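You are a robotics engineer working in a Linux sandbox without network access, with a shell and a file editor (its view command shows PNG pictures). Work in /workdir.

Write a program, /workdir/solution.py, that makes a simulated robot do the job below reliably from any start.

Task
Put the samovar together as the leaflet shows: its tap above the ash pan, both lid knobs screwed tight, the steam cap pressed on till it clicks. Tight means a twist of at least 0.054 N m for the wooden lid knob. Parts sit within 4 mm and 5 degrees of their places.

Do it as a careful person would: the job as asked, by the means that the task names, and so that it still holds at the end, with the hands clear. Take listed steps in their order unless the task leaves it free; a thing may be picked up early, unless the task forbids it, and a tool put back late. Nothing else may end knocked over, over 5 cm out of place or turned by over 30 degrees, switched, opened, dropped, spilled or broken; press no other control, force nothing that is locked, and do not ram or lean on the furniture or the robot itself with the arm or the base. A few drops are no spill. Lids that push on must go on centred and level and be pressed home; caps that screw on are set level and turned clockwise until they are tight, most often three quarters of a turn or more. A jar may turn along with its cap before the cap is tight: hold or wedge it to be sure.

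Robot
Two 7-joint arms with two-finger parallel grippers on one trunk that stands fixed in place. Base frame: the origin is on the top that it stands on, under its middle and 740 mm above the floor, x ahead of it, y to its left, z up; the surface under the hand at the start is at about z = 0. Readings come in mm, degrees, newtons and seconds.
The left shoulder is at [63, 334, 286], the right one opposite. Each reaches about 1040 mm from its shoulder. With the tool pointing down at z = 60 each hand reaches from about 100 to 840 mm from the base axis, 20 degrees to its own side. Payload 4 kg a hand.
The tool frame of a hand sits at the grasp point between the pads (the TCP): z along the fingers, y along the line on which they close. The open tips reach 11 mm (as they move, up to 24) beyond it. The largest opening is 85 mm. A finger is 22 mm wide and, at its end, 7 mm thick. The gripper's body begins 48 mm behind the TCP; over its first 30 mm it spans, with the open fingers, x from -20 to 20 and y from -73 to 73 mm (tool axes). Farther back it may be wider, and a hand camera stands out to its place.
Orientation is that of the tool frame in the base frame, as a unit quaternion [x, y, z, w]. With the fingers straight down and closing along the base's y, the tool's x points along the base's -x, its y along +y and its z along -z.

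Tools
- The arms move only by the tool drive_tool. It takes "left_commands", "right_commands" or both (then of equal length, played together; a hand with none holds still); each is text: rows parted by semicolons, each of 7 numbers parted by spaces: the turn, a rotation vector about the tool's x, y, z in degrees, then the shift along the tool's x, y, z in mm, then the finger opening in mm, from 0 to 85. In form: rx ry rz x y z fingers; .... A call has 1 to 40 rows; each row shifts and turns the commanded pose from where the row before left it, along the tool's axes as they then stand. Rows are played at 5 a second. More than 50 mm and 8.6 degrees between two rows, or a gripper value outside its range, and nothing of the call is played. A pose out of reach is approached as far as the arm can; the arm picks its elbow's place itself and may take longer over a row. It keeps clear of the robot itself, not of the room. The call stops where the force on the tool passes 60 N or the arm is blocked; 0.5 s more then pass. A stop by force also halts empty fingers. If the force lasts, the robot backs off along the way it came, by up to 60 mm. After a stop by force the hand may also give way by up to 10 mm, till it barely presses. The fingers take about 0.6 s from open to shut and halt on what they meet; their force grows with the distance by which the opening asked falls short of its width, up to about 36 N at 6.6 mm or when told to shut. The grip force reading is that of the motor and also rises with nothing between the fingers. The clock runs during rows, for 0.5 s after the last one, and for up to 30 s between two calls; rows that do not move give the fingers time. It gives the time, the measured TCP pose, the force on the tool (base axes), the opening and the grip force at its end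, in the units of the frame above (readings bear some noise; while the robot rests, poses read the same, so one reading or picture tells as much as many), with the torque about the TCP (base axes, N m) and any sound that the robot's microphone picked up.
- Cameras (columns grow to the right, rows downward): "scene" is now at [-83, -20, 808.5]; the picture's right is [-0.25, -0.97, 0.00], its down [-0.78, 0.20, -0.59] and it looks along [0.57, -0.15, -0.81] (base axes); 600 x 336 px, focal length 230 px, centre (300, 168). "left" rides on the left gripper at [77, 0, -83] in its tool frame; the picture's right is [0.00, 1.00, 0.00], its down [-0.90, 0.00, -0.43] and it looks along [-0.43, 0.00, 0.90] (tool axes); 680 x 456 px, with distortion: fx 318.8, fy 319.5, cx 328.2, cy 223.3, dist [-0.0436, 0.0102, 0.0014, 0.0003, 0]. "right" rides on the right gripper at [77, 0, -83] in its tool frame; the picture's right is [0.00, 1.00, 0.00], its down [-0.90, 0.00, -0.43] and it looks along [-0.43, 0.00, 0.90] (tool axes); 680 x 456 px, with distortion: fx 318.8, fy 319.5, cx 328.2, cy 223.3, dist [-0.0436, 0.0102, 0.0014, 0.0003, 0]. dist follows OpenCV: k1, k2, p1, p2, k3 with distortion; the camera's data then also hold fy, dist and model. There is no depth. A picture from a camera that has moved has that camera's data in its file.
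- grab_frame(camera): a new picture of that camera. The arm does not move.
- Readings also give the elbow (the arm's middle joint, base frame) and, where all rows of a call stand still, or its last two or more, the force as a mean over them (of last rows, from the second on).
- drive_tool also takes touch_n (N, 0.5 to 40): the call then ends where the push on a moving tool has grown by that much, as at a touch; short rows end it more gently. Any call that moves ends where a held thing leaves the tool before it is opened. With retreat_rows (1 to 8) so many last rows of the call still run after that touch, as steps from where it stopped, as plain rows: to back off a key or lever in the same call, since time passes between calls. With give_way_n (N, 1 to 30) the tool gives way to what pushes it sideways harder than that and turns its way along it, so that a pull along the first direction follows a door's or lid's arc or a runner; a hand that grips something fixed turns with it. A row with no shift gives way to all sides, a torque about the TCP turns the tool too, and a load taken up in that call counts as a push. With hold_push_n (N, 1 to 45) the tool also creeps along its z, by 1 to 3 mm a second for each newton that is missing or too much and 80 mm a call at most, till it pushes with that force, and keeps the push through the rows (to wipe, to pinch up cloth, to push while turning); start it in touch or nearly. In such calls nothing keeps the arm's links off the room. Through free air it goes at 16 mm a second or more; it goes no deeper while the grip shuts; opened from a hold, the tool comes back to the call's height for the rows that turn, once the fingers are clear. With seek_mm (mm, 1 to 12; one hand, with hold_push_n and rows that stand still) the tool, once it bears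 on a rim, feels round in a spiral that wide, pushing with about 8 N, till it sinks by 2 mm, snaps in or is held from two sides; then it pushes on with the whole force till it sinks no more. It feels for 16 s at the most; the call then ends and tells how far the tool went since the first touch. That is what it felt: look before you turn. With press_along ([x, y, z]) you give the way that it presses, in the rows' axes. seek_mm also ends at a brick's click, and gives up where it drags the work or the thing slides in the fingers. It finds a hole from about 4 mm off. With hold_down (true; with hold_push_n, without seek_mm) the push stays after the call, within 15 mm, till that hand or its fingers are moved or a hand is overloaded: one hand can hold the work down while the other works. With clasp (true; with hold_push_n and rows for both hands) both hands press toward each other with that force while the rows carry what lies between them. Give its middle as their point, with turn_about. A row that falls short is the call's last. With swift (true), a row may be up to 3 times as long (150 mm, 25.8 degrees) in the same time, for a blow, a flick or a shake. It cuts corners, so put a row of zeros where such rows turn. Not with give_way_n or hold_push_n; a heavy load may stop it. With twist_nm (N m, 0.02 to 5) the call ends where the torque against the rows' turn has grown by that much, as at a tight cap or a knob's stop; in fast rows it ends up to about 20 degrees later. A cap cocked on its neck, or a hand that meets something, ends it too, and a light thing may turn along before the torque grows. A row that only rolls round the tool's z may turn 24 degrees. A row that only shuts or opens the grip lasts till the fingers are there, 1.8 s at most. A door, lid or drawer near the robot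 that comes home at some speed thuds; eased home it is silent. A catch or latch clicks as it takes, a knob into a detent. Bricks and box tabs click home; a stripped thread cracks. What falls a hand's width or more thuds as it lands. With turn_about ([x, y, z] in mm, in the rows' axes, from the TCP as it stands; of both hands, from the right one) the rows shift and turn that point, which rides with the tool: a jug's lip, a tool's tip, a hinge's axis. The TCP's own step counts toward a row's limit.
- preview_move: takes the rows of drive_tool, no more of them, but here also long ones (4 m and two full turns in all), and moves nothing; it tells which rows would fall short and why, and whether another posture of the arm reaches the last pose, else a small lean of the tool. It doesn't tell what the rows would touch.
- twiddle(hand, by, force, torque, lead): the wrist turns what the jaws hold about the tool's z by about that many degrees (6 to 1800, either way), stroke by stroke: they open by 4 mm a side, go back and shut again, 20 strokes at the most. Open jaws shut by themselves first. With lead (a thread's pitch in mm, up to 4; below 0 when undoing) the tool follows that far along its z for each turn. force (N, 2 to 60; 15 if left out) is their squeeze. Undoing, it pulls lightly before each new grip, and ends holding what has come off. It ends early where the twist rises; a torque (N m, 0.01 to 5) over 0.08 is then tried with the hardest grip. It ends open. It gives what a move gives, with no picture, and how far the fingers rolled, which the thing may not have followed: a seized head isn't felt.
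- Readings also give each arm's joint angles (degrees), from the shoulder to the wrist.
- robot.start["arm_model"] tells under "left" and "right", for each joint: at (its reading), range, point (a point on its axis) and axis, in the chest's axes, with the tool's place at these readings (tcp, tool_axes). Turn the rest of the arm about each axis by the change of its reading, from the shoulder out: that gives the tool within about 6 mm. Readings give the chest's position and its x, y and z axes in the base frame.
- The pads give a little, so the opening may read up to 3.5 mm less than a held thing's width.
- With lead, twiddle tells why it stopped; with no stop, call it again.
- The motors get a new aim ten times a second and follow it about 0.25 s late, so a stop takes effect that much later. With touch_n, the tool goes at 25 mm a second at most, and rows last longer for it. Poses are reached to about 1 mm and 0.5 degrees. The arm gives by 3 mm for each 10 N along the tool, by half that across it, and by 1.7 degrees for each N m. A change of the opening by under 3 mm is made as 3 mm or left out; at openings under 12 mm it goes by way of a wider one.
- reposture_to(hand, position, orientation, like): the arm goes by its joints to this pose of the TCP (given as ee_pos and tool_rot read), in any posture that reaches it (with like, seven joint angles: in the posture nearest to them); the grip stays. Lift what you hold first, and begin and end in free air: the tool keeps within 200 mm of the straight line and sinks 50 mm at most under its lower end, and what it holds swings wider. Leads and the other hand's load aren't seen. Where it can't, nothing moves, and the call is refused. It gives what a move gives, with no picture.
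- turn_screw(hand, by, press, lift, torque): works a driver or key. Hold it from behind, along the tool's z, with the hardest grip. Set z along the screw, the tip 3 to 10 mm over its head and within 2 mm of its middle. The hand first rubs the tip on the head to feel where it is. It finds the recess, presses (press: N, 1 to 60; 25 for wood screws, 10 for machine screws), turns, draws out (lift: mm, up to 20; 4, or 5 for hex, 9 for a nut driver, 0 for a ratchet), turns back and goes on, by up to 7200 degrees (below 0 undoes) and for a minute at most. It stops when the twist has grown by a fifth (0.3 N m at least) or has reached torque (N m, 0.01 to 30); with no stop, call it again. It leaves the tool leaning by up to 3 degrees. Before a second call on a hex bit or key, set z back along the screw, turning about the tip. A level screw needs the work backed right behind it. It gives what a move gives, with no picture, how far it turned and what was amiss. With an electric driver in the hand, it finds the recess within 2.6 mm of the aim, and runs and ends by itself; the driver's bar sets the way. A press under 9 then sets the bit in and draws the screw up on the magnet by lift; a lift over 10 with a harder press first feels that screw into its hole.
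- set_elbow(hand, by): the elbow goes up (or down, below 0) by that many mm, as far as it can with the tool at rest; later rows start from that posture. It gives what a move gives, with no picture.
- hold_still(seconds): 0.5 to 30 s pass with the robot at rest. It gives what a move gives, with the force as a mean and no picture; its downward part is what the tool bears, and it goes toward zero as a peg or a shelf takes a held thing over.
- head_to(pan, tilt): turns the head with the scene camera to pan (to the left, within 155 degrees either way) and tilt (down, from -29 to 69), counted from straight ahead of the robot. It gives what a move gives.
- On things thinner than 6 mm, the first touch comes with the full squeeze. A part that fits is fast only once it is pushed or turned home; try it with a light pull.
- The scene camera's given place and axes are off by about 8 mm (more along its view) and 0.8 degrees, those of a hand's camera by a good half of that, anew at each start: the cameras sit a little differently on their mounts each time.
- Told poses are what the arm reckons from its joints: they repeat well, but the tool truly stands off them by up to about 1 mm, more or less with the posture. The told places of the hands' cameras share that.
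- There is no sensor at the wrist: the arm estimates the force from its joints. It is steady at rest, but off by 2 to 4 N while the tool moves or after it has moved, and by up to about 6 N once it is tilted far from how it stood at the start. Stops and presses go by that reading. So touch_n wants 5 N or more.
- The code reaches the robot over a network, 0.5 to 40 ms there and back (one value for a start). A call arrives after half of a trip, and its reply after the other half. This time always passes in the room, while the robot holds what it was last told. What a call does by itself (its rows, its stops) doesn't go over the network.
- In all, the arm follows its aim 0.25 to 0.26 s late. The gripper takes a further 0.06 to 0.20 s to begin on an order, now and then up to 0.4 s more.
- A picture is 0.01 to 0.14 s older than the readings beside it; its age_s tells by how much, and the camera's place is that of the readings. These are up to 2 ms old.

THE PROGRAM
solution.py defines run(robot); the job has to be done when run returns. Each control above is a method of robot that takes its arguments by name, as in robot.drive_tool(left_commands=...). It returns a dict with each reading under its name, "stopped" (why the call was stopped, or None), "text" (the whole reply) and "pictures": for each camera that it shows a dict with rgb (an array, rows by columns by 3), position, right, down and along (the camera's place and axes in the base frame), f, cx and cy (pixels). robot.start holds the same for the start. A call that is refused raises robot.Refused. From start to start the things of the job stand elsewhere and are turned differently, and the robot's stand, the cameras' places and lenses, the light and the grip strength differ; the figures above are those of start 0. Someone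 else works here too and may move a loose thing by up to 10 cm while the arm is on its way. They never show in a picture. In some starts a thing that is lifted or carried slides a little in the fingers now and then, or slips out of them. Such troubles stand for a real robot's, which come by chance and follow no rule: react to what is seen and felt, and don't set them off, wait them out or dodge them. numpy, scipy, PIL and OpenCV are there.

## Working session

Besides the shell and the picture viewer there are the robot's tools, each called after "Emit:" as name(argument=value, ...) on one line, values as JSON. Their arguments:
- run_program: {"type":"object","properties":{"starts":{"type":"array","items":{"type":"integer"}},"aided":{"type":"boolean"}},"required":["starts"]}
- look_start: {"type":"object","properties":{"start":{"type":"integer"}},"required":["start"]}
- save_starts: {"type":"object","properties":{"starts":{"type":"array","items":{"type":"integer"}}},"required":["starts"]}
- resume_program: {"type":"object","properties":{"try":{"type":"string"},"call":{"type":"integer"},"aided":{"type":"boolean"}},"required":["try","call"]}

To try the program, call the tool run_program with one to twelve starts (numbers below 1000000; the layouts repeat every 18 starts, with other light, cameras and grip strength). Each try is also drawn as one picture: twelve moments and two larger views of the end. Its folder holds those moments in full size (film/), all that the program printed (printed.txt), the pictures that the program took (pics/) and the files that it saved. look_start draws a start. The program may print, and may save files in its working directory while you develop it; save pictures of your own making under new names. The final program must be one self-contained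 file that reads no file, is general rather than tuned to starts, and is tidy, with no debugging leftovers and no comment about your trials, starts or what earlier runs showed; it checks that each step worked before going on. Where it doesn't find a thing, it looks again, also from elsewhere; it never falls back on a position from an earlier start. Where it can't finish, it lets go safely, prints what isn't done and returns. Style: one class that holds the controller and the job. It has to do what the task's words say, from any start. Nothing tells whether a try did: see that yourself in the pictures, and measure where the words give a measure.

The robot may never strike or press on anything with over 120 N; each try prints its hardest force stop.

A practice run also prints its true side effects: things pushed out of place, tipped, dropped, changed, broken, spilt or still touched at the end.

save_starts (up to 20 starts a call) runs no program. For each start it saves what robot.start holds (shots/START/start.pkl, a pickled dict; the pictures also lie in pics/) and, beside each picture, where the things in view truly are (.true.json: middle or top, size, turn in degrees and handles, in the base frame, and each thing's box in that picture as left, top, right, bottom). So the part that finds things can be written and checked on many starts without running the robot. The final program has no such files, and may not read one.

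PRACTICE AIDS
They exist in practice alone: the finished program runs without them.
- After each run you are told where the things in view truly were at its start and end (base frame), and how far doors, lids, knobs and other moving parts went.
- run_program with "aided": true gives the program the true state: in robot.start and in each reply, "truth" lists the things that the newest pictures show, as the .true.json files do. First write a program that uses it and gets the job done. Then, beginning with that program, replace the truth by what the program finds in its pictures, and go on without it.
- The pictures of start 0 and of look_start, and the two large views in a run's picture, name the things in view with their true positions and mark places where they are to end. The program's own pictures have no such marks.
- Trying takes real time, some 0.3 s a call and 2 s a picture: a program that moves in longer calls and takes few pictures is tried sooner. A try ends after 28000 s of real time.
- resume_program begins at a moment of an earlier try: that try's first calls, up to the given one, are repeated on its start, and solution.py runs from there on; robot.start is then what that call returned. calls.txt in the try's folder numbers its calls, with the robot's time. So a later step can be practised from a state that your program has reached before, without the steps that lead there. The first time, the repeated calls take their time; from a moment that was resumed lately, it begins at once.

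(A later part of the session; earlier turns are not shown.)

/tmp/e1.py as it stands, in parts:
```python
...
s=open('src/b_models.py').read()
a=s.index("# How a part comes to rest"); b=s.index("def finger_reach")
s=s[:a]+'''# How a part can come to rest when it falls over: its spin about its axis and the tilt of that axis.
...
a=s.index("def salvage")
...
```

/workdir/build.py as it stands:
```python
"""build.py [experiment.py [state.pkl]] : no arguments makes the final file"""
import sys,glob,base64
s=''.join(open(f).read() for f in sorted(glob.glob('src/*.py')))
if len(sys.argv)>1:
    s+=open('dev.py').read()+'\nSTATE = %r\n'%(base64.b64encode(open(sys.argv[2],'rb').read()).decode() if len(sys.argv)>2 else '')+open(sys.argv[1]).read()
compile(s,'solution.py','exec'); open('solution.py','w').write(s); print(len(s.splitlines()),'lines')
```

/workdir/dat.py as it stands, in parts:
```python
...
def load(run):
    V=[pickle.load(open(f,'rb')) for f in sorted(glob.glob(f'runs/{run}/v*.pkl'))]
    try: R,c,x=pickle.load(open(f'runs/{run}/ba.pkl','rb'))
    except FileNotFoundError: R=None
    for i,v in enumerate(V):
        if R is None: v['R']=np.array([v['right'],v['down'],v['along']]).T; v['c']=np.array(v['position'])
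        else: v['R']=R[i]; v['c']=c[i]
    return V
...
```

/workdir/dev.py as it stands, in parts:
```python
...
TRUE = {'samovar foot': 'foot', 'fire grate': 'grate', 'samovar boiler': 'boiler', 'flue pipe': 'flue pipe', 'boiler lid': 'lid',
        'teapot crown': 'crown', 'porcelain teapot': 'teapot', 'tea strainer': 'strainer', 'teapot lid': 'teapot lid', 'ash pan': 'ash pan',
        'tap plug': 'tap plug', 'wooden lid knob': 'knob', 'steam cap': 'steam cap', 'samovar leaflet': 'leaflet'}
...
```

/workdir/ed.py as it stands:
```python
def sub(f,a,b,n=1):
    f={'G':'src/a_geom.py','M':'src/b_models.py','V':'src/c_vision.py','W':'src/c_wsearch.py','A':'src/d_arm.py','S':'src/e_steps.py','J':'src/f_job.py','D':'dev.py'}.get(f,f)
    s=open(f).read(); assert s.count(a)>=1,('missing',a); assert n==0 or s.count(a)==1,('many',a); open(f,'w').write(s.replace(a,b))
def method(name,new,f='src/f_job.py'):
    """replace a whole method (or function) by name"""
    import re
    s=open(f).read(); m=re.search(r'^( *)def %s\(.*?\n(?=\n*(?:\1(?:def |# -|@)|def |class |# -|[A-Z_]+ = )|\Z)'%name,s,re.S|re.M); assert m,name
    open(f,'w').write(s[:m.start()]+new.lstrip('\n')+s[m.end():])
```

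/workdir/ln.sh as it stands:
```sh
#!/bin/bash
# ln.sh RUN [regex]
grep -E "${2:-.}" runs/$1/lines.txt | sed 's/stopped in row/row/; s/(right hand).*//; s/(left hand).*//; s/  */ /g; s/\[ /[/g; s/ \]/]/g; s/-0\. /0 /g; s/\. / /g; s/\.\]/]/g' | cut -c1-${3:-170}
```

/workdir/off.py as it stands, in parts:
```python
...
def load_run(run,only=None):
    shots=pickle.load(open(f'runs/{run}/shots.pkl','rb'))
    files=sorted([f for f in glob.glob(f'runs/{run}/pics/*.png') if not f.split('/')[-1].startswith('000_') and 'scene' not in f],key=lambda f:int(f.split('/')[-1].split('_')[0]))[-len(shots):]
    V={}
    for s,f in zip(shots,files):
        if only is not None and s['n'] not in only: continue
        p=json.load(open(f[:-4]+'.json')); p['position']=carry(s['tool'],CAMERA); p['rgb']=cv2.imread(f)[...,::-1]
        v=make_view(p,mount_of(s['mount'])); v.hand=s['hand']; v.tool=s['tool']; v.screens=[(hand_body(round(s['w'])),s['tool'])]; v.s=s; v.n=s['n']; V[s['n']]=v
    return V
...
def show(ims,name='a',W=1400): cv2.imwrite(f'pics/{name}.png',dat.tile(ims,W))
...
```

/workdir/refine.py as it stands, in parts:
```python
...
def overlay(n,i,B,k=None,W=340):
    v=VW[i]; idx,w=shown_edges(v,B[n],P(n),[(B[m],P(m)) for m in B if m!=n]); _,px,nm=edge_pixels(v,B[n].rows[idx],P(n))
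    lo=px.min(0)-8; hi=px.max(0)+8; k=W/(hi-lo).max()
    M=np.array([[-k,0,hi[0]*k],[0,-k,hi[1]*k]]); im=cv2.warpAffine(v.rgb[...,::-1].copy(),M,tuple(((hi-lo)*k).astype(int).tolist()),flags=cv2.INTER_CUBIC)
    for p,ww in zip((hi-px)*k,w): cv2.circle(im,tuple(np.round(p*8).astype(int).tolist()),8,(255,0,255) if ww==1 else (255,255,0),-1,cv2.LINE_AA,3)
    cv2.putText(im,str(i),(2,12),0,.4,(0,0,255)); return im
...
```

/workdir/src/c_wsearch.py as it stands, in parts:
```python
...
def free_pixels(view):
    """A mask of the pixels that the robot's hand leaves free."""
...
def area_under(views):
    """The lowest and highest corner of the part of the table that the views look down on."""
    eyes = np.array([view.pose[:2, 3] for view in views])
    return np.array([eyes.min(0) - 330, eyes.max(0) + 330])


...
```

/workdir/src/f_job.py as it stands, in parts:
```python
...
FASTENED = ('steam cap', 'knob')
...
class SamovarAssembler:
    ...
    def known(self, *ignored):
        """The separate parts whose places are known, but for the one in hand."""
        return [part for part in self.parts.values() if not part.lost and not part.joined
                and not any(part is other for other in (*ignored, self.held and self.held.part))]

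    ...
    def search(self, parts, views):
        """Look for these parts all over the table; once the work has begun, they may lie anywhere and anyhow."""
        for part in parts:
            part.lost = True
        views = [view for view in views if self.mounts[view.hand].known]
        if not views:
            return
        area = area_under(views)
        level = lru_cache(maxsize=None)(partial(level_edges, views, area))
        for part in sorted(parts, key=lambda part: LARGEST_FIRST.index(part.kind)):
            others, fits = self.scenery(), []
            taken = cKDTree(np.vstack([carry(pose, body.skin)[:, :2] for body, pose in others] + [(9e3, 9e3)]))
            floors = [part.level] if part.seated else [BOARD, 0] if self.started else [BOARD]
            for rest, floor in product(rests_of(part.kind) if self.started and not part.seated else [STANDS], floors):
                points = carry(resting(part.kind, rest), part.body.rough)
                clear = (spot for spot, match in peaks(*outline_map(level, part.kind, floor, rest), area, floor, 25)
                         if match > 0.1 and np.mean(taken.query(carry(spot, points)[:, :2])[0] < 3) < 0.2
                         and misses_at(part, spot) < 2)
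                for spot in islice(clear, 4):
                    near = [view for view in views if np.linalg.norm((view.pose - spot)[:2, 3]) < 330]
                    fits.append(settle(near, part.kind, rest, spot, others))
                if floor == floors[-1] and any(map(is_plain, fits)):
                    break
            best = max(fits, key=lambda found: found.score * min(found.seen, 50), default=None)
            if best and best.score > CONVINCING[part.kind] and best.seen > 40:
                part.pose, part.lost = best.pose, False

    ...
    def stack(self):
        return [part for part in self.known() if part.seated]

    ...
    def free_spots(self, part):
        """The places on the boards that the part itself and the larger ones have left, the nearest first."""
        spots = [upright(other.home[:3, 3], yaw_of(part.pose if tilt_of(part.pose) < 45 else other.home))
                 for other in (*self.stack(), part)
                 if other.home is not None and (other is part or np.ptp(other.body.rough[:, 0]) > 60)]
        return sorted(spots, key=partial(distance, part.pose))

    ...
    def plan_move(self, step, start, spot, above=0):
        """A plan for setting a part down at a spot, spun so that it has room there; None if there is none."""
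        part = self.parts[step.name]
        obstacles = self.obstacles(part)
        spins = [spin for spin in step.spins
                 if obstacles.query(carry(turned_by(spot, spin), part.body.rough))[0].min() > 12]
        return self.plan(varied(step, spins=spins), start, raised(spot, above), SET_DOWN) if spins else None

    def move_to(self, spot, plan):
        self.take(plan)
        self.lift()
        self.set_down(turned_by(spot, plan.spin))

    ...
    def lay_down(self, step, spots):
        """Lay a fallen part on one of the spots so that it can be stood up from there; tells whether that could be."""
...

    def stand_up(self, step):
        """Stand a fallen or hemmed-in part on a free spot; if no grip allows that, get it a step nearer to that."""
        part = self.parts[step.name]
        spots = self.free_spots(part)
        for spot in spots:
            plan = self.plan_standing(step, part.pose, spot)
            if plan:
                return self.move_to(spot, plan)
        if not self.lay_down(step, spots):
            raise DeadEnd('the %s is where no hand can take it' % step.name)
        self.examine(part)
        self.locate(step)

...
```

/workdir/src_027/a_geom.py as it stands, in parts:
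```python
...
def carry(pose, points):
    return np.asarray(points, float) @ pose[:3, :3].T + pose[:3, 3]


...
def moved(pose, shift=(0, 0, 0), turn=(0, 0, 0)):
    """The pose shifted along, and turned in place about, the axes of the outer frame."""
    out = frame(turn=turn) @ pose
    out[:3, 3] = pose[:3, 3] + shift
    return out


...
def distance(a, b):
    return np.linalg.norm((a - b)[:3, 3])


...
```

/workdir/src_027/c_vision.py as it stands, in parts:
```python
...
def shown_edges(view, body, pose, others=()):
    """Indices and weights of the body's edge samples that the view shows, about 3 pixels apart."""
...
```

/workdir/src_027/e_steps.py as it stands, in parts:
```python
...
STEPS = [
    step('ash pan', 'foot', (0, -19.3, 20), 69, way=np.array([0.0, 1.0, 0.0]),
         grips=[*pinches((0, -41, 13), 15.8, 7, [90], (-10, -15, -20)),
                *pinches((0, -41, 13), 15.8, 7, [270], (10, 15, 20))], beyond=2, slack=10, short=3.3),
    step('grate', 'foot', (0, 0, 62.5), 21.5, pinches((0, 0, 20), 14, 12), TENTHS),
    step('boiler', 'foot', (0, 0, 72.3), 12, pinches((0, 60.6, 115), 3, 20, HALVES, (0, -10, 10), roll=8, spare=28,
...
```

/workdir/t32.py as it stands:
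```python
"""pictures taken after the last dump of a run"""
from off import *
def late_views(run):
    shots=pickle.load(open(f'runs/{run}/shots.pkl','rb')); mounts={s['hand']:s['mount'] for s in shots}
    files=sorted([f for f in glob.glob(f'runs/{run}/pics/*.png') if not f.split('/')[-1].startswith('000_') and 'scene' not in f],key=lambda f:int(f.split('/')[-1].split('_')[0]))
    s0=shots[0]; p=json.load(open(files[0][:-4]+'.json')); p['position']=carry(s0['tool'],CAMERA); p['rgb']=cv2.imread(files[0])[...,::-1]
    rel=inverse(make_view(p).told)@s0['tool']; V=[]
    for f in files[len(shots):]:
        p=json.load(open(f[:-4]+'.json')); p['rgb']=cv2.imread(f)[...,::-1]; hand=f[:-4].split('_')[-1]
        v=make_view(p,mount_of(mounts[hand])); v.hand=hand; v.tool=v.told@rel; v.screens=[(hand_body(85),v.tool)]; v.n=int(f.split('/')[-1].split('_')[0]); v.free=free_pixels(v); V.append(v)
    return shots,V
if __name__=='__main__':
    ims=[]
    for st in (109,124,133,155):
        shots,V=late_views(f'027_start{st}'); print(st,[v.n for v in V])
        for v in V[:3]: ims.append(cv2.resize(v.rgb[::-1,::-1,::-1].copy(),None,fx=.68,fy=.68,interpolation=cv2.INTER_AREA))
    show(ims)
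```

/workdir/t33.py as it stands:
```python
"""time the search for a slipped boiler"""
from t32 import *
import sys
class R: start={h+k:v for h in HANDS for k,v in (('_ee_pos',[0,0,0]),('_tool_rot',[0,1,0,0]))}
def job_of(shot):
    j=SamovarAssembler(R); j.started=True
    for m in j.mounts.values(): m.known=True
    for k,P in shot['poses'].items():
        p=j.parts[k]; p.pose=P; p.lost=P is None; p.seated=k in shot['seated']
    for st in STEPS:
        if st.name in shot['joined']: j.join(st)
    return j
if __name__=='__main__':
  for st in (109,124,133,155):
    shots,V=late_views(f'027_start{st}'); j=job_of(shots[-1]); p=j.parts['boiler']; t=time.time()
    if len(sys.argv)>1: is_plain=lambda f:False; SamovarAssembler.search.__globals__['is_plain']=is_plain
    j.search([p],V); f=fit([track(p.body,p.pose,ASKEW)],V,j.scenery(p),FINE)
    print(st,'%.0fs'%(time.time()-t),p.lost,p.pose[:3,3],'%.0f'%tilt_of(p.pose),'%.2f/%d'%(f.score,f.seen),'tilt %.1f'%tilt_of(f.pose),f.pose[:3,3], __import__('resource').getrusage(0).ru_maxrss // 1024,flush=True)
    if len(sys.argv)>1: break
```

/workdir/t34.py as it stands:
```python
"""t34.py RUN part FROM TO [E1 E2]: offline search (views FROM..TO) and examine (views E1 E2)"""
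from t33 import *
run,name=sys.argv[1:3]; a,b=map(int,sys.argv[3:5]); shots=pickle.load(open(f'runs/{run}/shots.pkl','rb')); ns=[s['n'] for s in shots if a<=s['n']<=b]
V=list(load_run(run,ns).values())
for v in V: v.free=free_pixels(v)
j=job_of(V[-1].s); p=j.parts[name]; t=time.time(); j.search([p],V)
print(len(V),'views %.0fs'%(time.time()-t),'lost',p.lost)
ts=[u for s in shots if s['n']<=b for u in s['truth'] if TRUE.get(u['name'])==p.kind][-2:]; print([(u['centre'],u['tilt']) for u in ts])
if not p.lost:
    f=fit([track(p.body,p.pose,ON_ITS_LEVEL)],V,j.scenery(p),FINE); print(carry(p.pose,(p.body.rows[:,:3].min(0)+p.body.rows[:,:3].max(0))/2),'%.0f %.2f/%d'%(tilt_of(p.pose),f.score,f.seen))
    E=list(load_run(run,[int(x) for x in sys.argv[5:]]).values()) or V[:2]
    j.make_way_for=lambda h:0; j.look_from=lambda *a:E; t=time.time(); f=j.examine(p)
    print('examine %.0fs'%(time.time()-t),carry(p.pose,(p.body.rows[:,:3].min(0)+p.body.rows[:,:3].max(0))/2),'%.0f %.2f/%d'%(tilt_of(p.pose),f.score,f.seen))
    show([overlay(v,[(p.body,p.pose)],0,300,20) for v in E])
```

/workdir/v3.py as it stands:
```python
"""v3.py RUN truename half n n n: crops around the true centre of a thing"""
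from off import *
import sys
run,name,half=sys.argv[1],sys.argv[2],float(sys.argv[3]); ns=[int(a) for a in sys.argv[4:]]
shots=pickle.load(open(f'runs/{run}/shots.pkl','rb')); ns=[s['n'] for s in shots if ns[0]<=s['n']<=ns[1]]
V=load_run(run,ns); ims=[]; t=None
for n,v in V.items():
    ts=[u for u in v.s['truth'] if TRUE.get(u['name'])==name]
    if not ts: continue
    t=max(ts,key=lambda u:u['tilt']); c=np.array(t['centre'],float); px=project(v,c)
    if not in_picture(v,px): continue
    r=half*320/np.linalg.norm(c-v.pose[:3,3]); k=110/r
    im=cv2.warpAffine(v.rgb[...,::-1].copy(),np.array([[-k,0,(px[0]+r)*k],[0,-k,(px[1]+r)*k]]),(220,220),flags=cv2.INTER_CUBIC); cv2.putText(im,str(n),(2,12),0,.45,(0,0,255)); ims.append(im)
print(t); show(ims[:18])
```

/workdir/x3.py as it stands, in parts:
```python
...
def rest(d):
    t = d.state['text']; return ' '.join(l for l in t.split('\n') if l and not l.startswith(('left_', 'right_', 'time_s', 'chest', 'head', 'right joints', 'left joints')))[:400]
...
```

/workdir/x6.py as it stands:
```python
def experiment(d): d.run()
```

```bash
cd /workdir && for s in 128 149 154 159; do ./ln.sh 027_start$s "SLIP|examine|SETBACK|DEAD" 110 | tail -6; python - <<EOF
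from off import *
sh=pickle.load(open('runs/027_start$s/shots.pkl','rb')); seen={}
for x in sh[-40:]:
    for t in x['truth']:
        if TRUE.get(t['name']) in ('knob','steam cap','foot'): seen[(t['name'],tuple(t['centre']),t['tilt'])]=x['n']
print(list(seen)[-6:])
EOF
done
```

```text
75 SETBACK grate it stands a little differently than was thought
171 SETBACK flue pipe it slipped out of the fingers
189 examine flue pipe was 0 now 0 0.68/449 tilt 0 floor 8.0 err [-0.3 -0.5 0] t0
362 FORCED SLIP right knob [496.4 -159.4 263.8]
364 SETBACK right knob it slipped out of the fingers (forced)
481 DEADEND the right knob cannot be found
[('wooden lid knob', (482.0, -257.0, 216.0), 0), ('wooden lid knob', (481.0, -157.0, 213.0), 90), ('steam cap', (430.0, -219.0, 212.0), 0), ('wooden lid knob', (481.0, -158.0, 213.0), 90), ('wooden lid knob', (483.0, -257.0, 216.0), 0), ('steam cap', (431.0, -219.0, 212.0), 0)]
346 FORCED SLIP right knob [538 106.5 141.9]
348 SETBACK right knob it slipped out of the fingers (forced)
461 DEADEND the right knob cannot be found
487 SETBACK teapot it is not where it was
504 examine teapot was 0 now 0 0.63/709 tilt 0 floor 8.0 err [0.8 0.8 0] -0.3 t0
[('samovar foot', (378.0, 84.0, 42.0), 0), ('wooden lid knob', (353.0, 46.0, 216.0), 0), ('wooden lid knob', (556.0, 116.0, 18.0), 90), ('steam cap', (344.0, 110.0, 212.0), 0)]
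416 SETBACK steam cap it slipped out of the fingers (forced)
433 examine steam cap was 0 now 90 0.80/48 tilt 90 floor 8.0 cerr [1 -3.2 0.9] t90/90
433 DEADEND the steam cap is where no hand can take it
492 FORCED SLIP strainer [574.2 7.7 104.5]
494 SETBACK strainer it slipped out of the fingers (forced)
510 examine strainer was 78 now 78 0.62/239 tilt 78 floor 0.0 cerr [-0.1 -0.1 -0] t78/78
[('samovar foot', (484.0, -212.0, 42.0), 0), ('wooden lid knob', (640.0, -35.0, 21.0), 0), ('wooden lid knob', (640.0, 20.0, 21.0), 0), ('steam cap', (565.0, -19.0, 15.0), 90)]
74 SETBACK grate it stands a little differently than was thought
238 FORCED SLIP steam cap [518.8 -99.9 203.2]
240 SETBACK steam cap it slipped out of the fingers (forced)
255 examine steam cap was 90 now 90 0.86/32 tilt 90 floor 0.0 cerr [-0.8 0.1 0.9] t90/90
255 DEADEND the steam cap is where no hand can take it
[('wooden lid knob', (508.0, -169.0, 219.0), 0), ('steam cap', (546.0, -140.0, 7.0), 90), ('wooden lid knob', (498.0, -263.0, 216.0), 0), ('wooden lid knob', (508.0, -170.0, 216.0), 0), ('wooden lid knob', (503.0, -264.0, 216.0), 0), ('wooden lid knob', (502.0, -170.0, 216.0), 0)]
```

```bash
cd /workdir && python v3.py 027_start149 knob 70 349 400 >/dev/null; python t34.py 027_start149 "right knob" 349 370; python v3.py 027_start149 knob 70 349 400; cp pics/a.png pics/b.png;  python v3.py 027_start154 "steam cap" 110 417 433; cp pics/a.png pics/c.png; python v3.py 027_start159 "steam cap" 110 241 255; cat > cat.py <<'EOF'
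import cv2,numpy as np,sys
I=[cv2.imread('pics/%s.png'%n) for n in sys.argv[1:]]; w=max(a.shape[1] for a in I)
cv2.imwrite('pics/a.png',np.vstack([np.pad(x,((0,0),(0,w-x.shape[1]),(0,0))) for x in I]))
EOF
python cat.py b c a
```

```text
8 views 2s lost True
[([353.0, 46.0, 216.0], 0), ([556.0, 116.0, 18.0], 90)]
{'name': 'wooden lid knob', 'centre': [556.0, 116.0, 18.0], 'size': [21.0, 21.0, 26.0], 'yaw': 96.0, 'tilt': 90, 'foot_top_z': [4.0, 31.0]}
{'name': 'steam cap', 'centre': [565.0, -19.0, 15.0], 'size': [16.0, 16.0, 18.0], 'yaw': 25.0, 'tilt': 90, 'foot_top_z': [5.0, 26.0]}
{'name': 'steam cap', 'centre': [546.0, -140.0, 7.0], 'size': [16.0, 16.0, 18.0], 'yaw': 37.0, 'tilt': 90, 'foot_top_z': [-3.0, 18.0]}
```

View /workdir/pics/a.png

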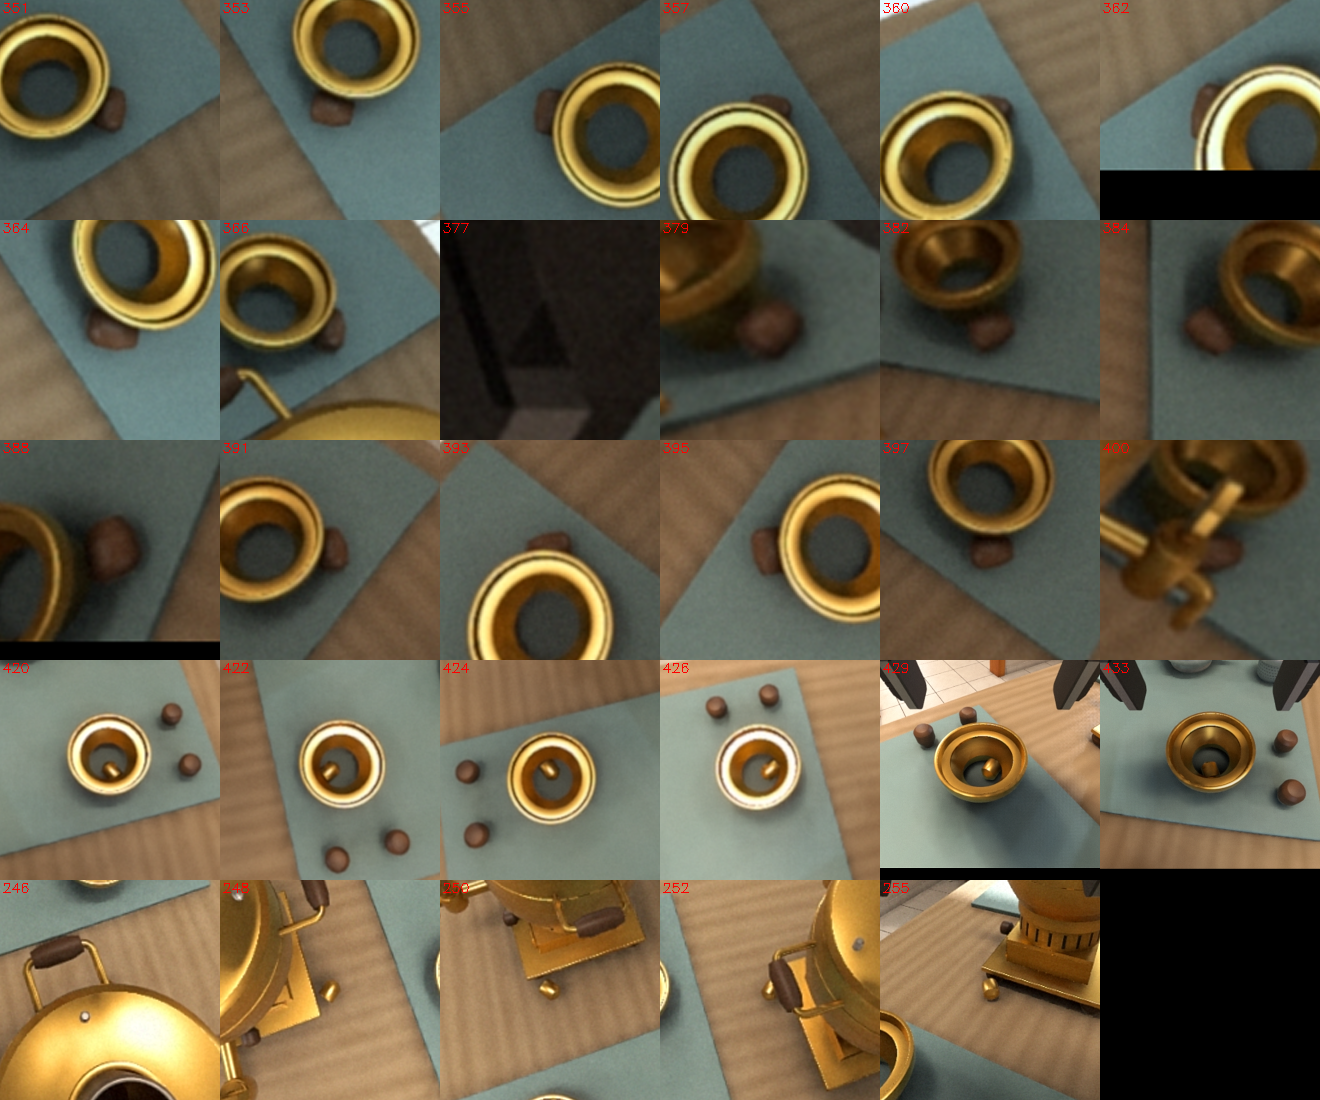

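```bash
cd /workdir && cat > /tmp/e12.py <<'EOF'
from ed import *
sub('J',"np.mean(taken.query(carry(spot, points)[:, :2])[0] < 3) < 0.2\n","np.mean(taken.query(carry(spot, points)[:, :2])[0] < 3) < overlap\n")
sub('J',"        area = area_under(views)\n        level","        area, overlap = area_under(views), 0.7 if self.started else 0.2\n        level")
EOF
PYTHONPATH=. python /tmp/e12.py; python t34.py 027_start149 "right knob" 349 358;  python t34.py 027_start149 "right knob" 349 370; python t34.py 027_start149 "right knob" 349 386
```

```text
4 views 1s lost False
[([353.0, 46.0, 216.0], 0), ([556.0, 116.0, 18.0], 90)]
[556.55 117.39  18.4 ] 90 0.75/75
examine 1s [556.52 117.24  18.4 ] 90 0.78/41
8 views 2s lost False
[([353.0, 46.0, 216.0], 0), ([556.0, 116.0, 18.0], 90)]
[556.48 117.41  18.4 ] 90 0.77/138
examine 1s [556.52 117.24  18.4 ] 90 0.78/41
15 views 2s lost False
[([353.0, 46.0, 216.0], 0), ([556.0, 116.0, 18.0], 90)]
[556.5  117.36  18.4 ] 90 0.71/210
examine 1s [556.51 117.24  18.4 ] 90 0.78/41
```

```bash
cd /workdir && cat > /tmp/e13.py <<'EOF'
from ed import *
sub('J',"for spot in islice(clear, 4):","for spot in islice(clear, 6 if self.started else 4):")
sub('J','''    def stand_up(self, step):''','''    def make_room(self, part):
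        """Move the nearest loose neighbour of a hemmed-in part to a free spot; tells whether one could be moved."""
        around, loose = cKDTree(carry(part.pose, part.body.skin)), self.known(part, *self.stack())
        gaps = {other.name: around.query(carry(other.pose, other.body.rough))[0].min() for other in loose}
        for step in sorted((step for step in STEPS if gaps.get(step.name, np.inf) < 50), key=lambda s: gaps[s.name]):
            other = self.parts[step.name]
            for spot in self.free_spots(other):
                plan = distance(spot, part.pose) > 150 and self.plan_move(step, other.pose, spot)
                if plan:
                    self.move_to(spot, plan)
                    return True
        return False

    def stand_up(self, step):''')
sub('J',"        if not self.lay_down(step, spots):\n","        if not self.lay_down(step, spots) and not self.make_room(part):\n")
EOF
PYTHONPATH=. python /tmp/e13.py; cat > t36.py <<'EOF'
"""t36.py PREFIX: repeat the first search after each loss offline"""
from t33 import *
for run in sorted(glob.glob('runs/%s*'%sys.argv[1])):
    run=run[5:]; L=open(f'runs/{run}/lines.txt').read().split('\n'); shots=pickle.load(open(f'runs/{run}/shots.pkl','rb'))
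    for l in L:
        m=re.match(r"(\d+) search 4 t\d+ missing (?:\['([a-z ]+)'\]|\[\] \[\('([a-z ]+)')",l)
        if not m: continue
        n,name=int(m[1]),m[2] or m[3]; V=list(load_run(run,[s['n'] for s in shots if s['n']<=n][-4:]).values())
        for v in V: v.free=free_pixels(v)
        j=job_of(V[-1].s); p=j.parts[name]; t=time.time(); j.search([p],V); ts=[u for s in shots if n-10<s['n']<=n+30 for u in s['truth'] if TRUE.get(u['name'])==p.kind]
        c=None if p.lost else carry(p.pose,(p.body.rows[:,:3].min(0)+p.body.rows[:,:3].max(0))/2)
        print(run,n,name,'was','missing' if m[2] else 'found','now','missing' if p.lost else 'err %.0f'%min([np.linalg.norm(c-u['centre']) for u in ts],default=999),ts and (ts[0]['centre'],ts[0]['tilt']),'%.0fs'%(time.time()-t),flush=True)
EOF
python t36.py 027
```

```text
027_start109 111 grate was found now missing ([607.0, -365.0, 22.0], 0) 2s
027_start109 139 grate was found now missing ([607.0, -365.0, 22.0], 0) 2s
027_start124 95 grate was found now missing ([521.0, -276.0, 28.0], 10) 2s
027_start124 102 grate was found now missing ([521.0, -276.0, 28.0], 10) 1s
027_start128 181 flue pipe was found now err 1 ([393.0, -577.0, 83.0], 0) 2s
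027_start128 381 right knob was missing now missing ([482.0, -257.0, 216.0], 0) 1s
027_start130 106 grate was missing now err 2 ([528.0, -372.0, 22.0], 144) 2s
027_start130 189 grate was missing now err 2 ([528.0, -372.0, 22.0], 144) 3s
027_start130 352 tap plug was found now err 1 ([560.0, -422.0, 16.0], 100) 2s
027_start130 427 flue pipe was found now err 1 ([447.0, -479.0, 83.0], 0) 2s
027_start131 184 tap plug was found now err 1 ([100.0, -192.0, 35.0], 0) 2s
027_start131 401 right knob was found now err 1 ([643.0, 205.0, 21.0], 0) 1s
027_start131 440 right knob was missing now err 1 ([350.0, 47.0, 216.0], 0) 1s
027_start133 92 grate was found now missing ([597.0, -398.0, 22.0], 0) 1s
027_start141 206 flue pipe was found now err 1 ([509.0, -532.0, 32.0], 92) 2s
027_start141 233 flue pipe was found now err 1 ([442.0, -509.0, 31.0], 92) 2s
027_start141 555 teapot was missing now err 1 ([364.0, -169.0, 43.0], 69) 4s
027_start149 357 right knob was missing now err 2 ([353.0, 46.0, 216.0], 0) 1s
027_start149 497 teapot was found now err 1 ([574.0, 260.0, 41.0], 0) 1s
027_start154 103 grate was missing now err 225 ([483.0, -211.0, 85.0], 46) 2s
027_start154 367 lid was found now err 1 ([438.0, 3.0, 19.0], 0) 1s
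027_start154 426 steam cap was found now err 1 ([565.0, -19.0, 15.0], 90) 1s
027_start154 504 strainer was found now err 0 ([555.0, -108.0, 24.0], 78) 2s
027_start157 178 tap plug was found now err 4 ([480.0, -582.0, 20.0], 111) 2s
027_start157 230 tap plug was found now err 11 ([507.0, -561.0, 27.0], 101) 2s
027_start157 238 tap plug was found now err 12 ([507.0, -561.0, 27.0], 101) 2s
027_start157 246 tap plug was missing now missing ([507.0, -561.0, 27.0], 101) 2s
027_start159 252 steam cap was found now err 1 ([546.0, -140.0, 7.0], 90) 1s
```

```bash
cd /workdir && ./ln.sh 027_start109 "grate" 130 | head -12; cat > t37.py <<'EOF'
"""t37.py RUN part n: list the fits of a search"""
from t33 import *
run,name,n=sys.argv[1],sys.argv[2],int(sys.argv[3]); shots=pickle.load(open(f'runs/{run}/shots.pkl','rb'))
V=list(load_run(run,[s['n'] for s in shots if s['n']<=n][-4:]).values())
for v in V: v.free=free_pixels(v)
j=job_of(V[-1].s); p=j.parts[name]; G=SamovarAssembler.search.__globals__; S=G['settle']; L=[]
def st(views,kind,rest,spot,others):
    f=S(views,kind,rest,spot,others); L.append((round(f.score,2),int(f.seen),rest.tilt,spot[:3,3].round().tolist(),f)); return f
G['settle']=st; j.search([p],V); L.sort(key=lambda x:-x[0])
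for l in L[:6]: print(l[:4])
show([overlay(v,[(p.body,l[4].pose)],0,220,20) for l in L[:2] for v in V if len(shown_edges(v,p.body,l[4].pose)[0])>10])
EOF
python t37.py 027_start109 grate 111; cp pics/a.png pics/b.png;  python t37.py 027_start154 grate 103; python cat.py b a
```

```text
44 ROLE 1 ['grate', 'lid', 'boiler', 'strainer']
71 PLAN grate t136 right gc 0.0 turn 144 spin 108 cost 9.6
74 reach_for grate 0.67/328 [-1.5 -0.4 -0] y36.0 t0.0 err [-1.3 -0.3 -0] t0
74 SETBACK grate it stands a little differently than was thought
76 PLAN grate t144 right gc 0.0 turn 0 spin 144 cost 9.6
79 reach_for grate 0.65/327 [0.4 -0.2 -0] y36.0 t0.0 err [-0.9 -0.5 -0.1] t0
79 SETBACK grate it stands a little differently than was thought
81 PLAN grate t150 right gc 0.0 turn 0 spin 180 cost 9.8
85 reach_for grate 0.65/329 [0.4 -0.4 -0] y36.1 t0.0 err [-0.5 -0.9 -0.1] t0
85 SETBACK grate it stands a little differently than was thought
87 PLAN grate t156 right gc 0.0 turn 0 spin 216 cost 9.9
91 reach_for grate 0.64/332 [0.7 0.1 0] y-0.0 t0.0 err [0.2 -0.8 -0] t0
(np.float64(0.43), 68, 144, [742.0, -62.0, 8.0])
(np.float64(0.33), 64, 144, [824.0, -106.0, 0.0])
(np.float64(0.3), 64, 144, [820.0, -108.0, 8.0])
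(np.float64(0.3), 66, 144, [738.0, -62.0, 0.0])
(np.float64(0.26), 160, 0, [750.0, -38.0, 0.0])
(np.float64(0.24), 184, 0, [736.0, -68.0, 0.0])
(np.float64(0.53), 76, 144, [444.0, -414.0, 0.0])
(np.float64(0.51), 103, 144, [442.0, -408.0, 8.0])
(np.float64(0.47), 206, 144, [562.0, -22.0, 8.0])
(np.float64(0.35), 156, 144, [442.0, -12.0, 0.0])
(np.float64(0.33), 194, 144, [438.0, -32.0, 8.0])
(np.float64(0.31), 52, 144, [432.0, -446.0, 8.0])
```

View /workdir/pics/a.png

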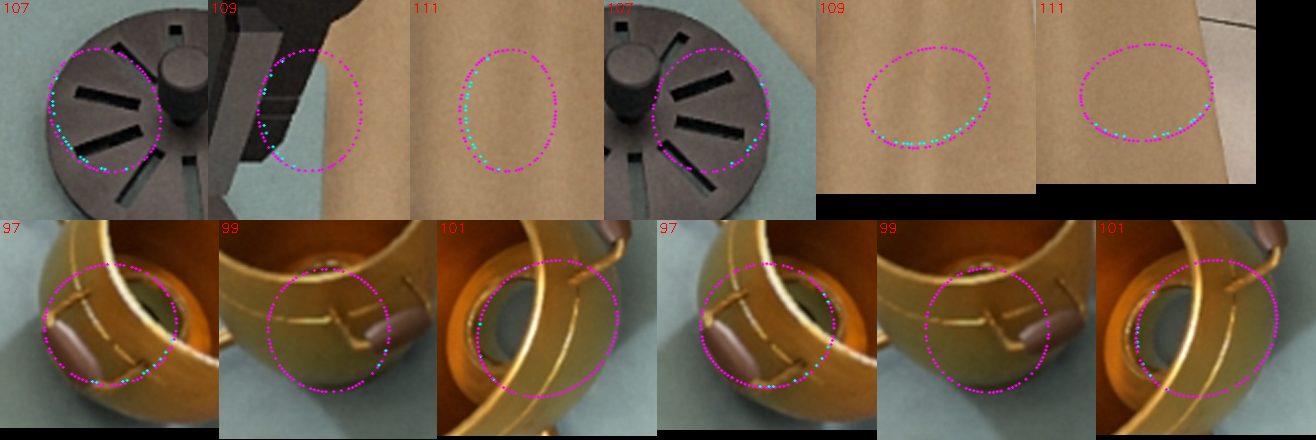

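```bash
cd /workdir && cat > /tmp/e14.py <<'EOF'
from ed import *
sub('J',"        area, overlap = area_under(views), 0.7 if self.started else 0.2\n","        area = area_under(views)\n")
sub('J',"            floors = [part.level] if","            overlap = 0.7 if self.started and part.kind in FASTENED else 0.2\n            floors = [part.level] if")
sub('off.py',"split('_')[0]))[-len(shots):]\n","split('_')[0])); files=files[:len(shots)] if shots[0]['n']<20 else files[-len(shots):]\n")
EOF
PYTHONPATH=. python /tmp/e14.py; python t36.py 027 | grep -v "err [0-2] "; python build.py x6.py; for s in 0 5; do timeout 280 python fake.py $s quiet | tail -3; done
```

```text
027_start124 95 grate was found now err 7 ([521.0, -276.0, 28.0], 10) 1s
027_start124 102 grate was found now missing ([521.0, -276.0, 28.0], 10) 2s
027_start128 381 right knob was missing now missing ([482.0, -257.0, 216.0], 0) 1s
027_start154 103 grate was missing now missing ([483.0, -211.0, 85.0], 46) 2s
027_start157 178 tap plug was found now err 4 ([480.0, -582.0, 20.0], 111) 2s
027_start157 230 tap plug was found now err 11 ([507.0, -561.0, 27.0], 101) 2s
027_start157 238 tap plug was found now err 12 ([507.0, -561.0, 27.0], 101) 2s
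027_start157 246 tap plug was missing now missing ([507.0, -561.0, 27.0], 101) 2s
2131 lines
   nudge 8.1
The samovar is assembled.
0 sim 867 {'drive': 361, 'roll': 79, 'reposture': 190, 'twiddle': 238} cpu 12
   nudge 8.1
The samovar is assembled.
5 sim 889 {'drive': 361, 'roll': 92, 'reposture': 198, 'twiddle': 238} cpu 12
```

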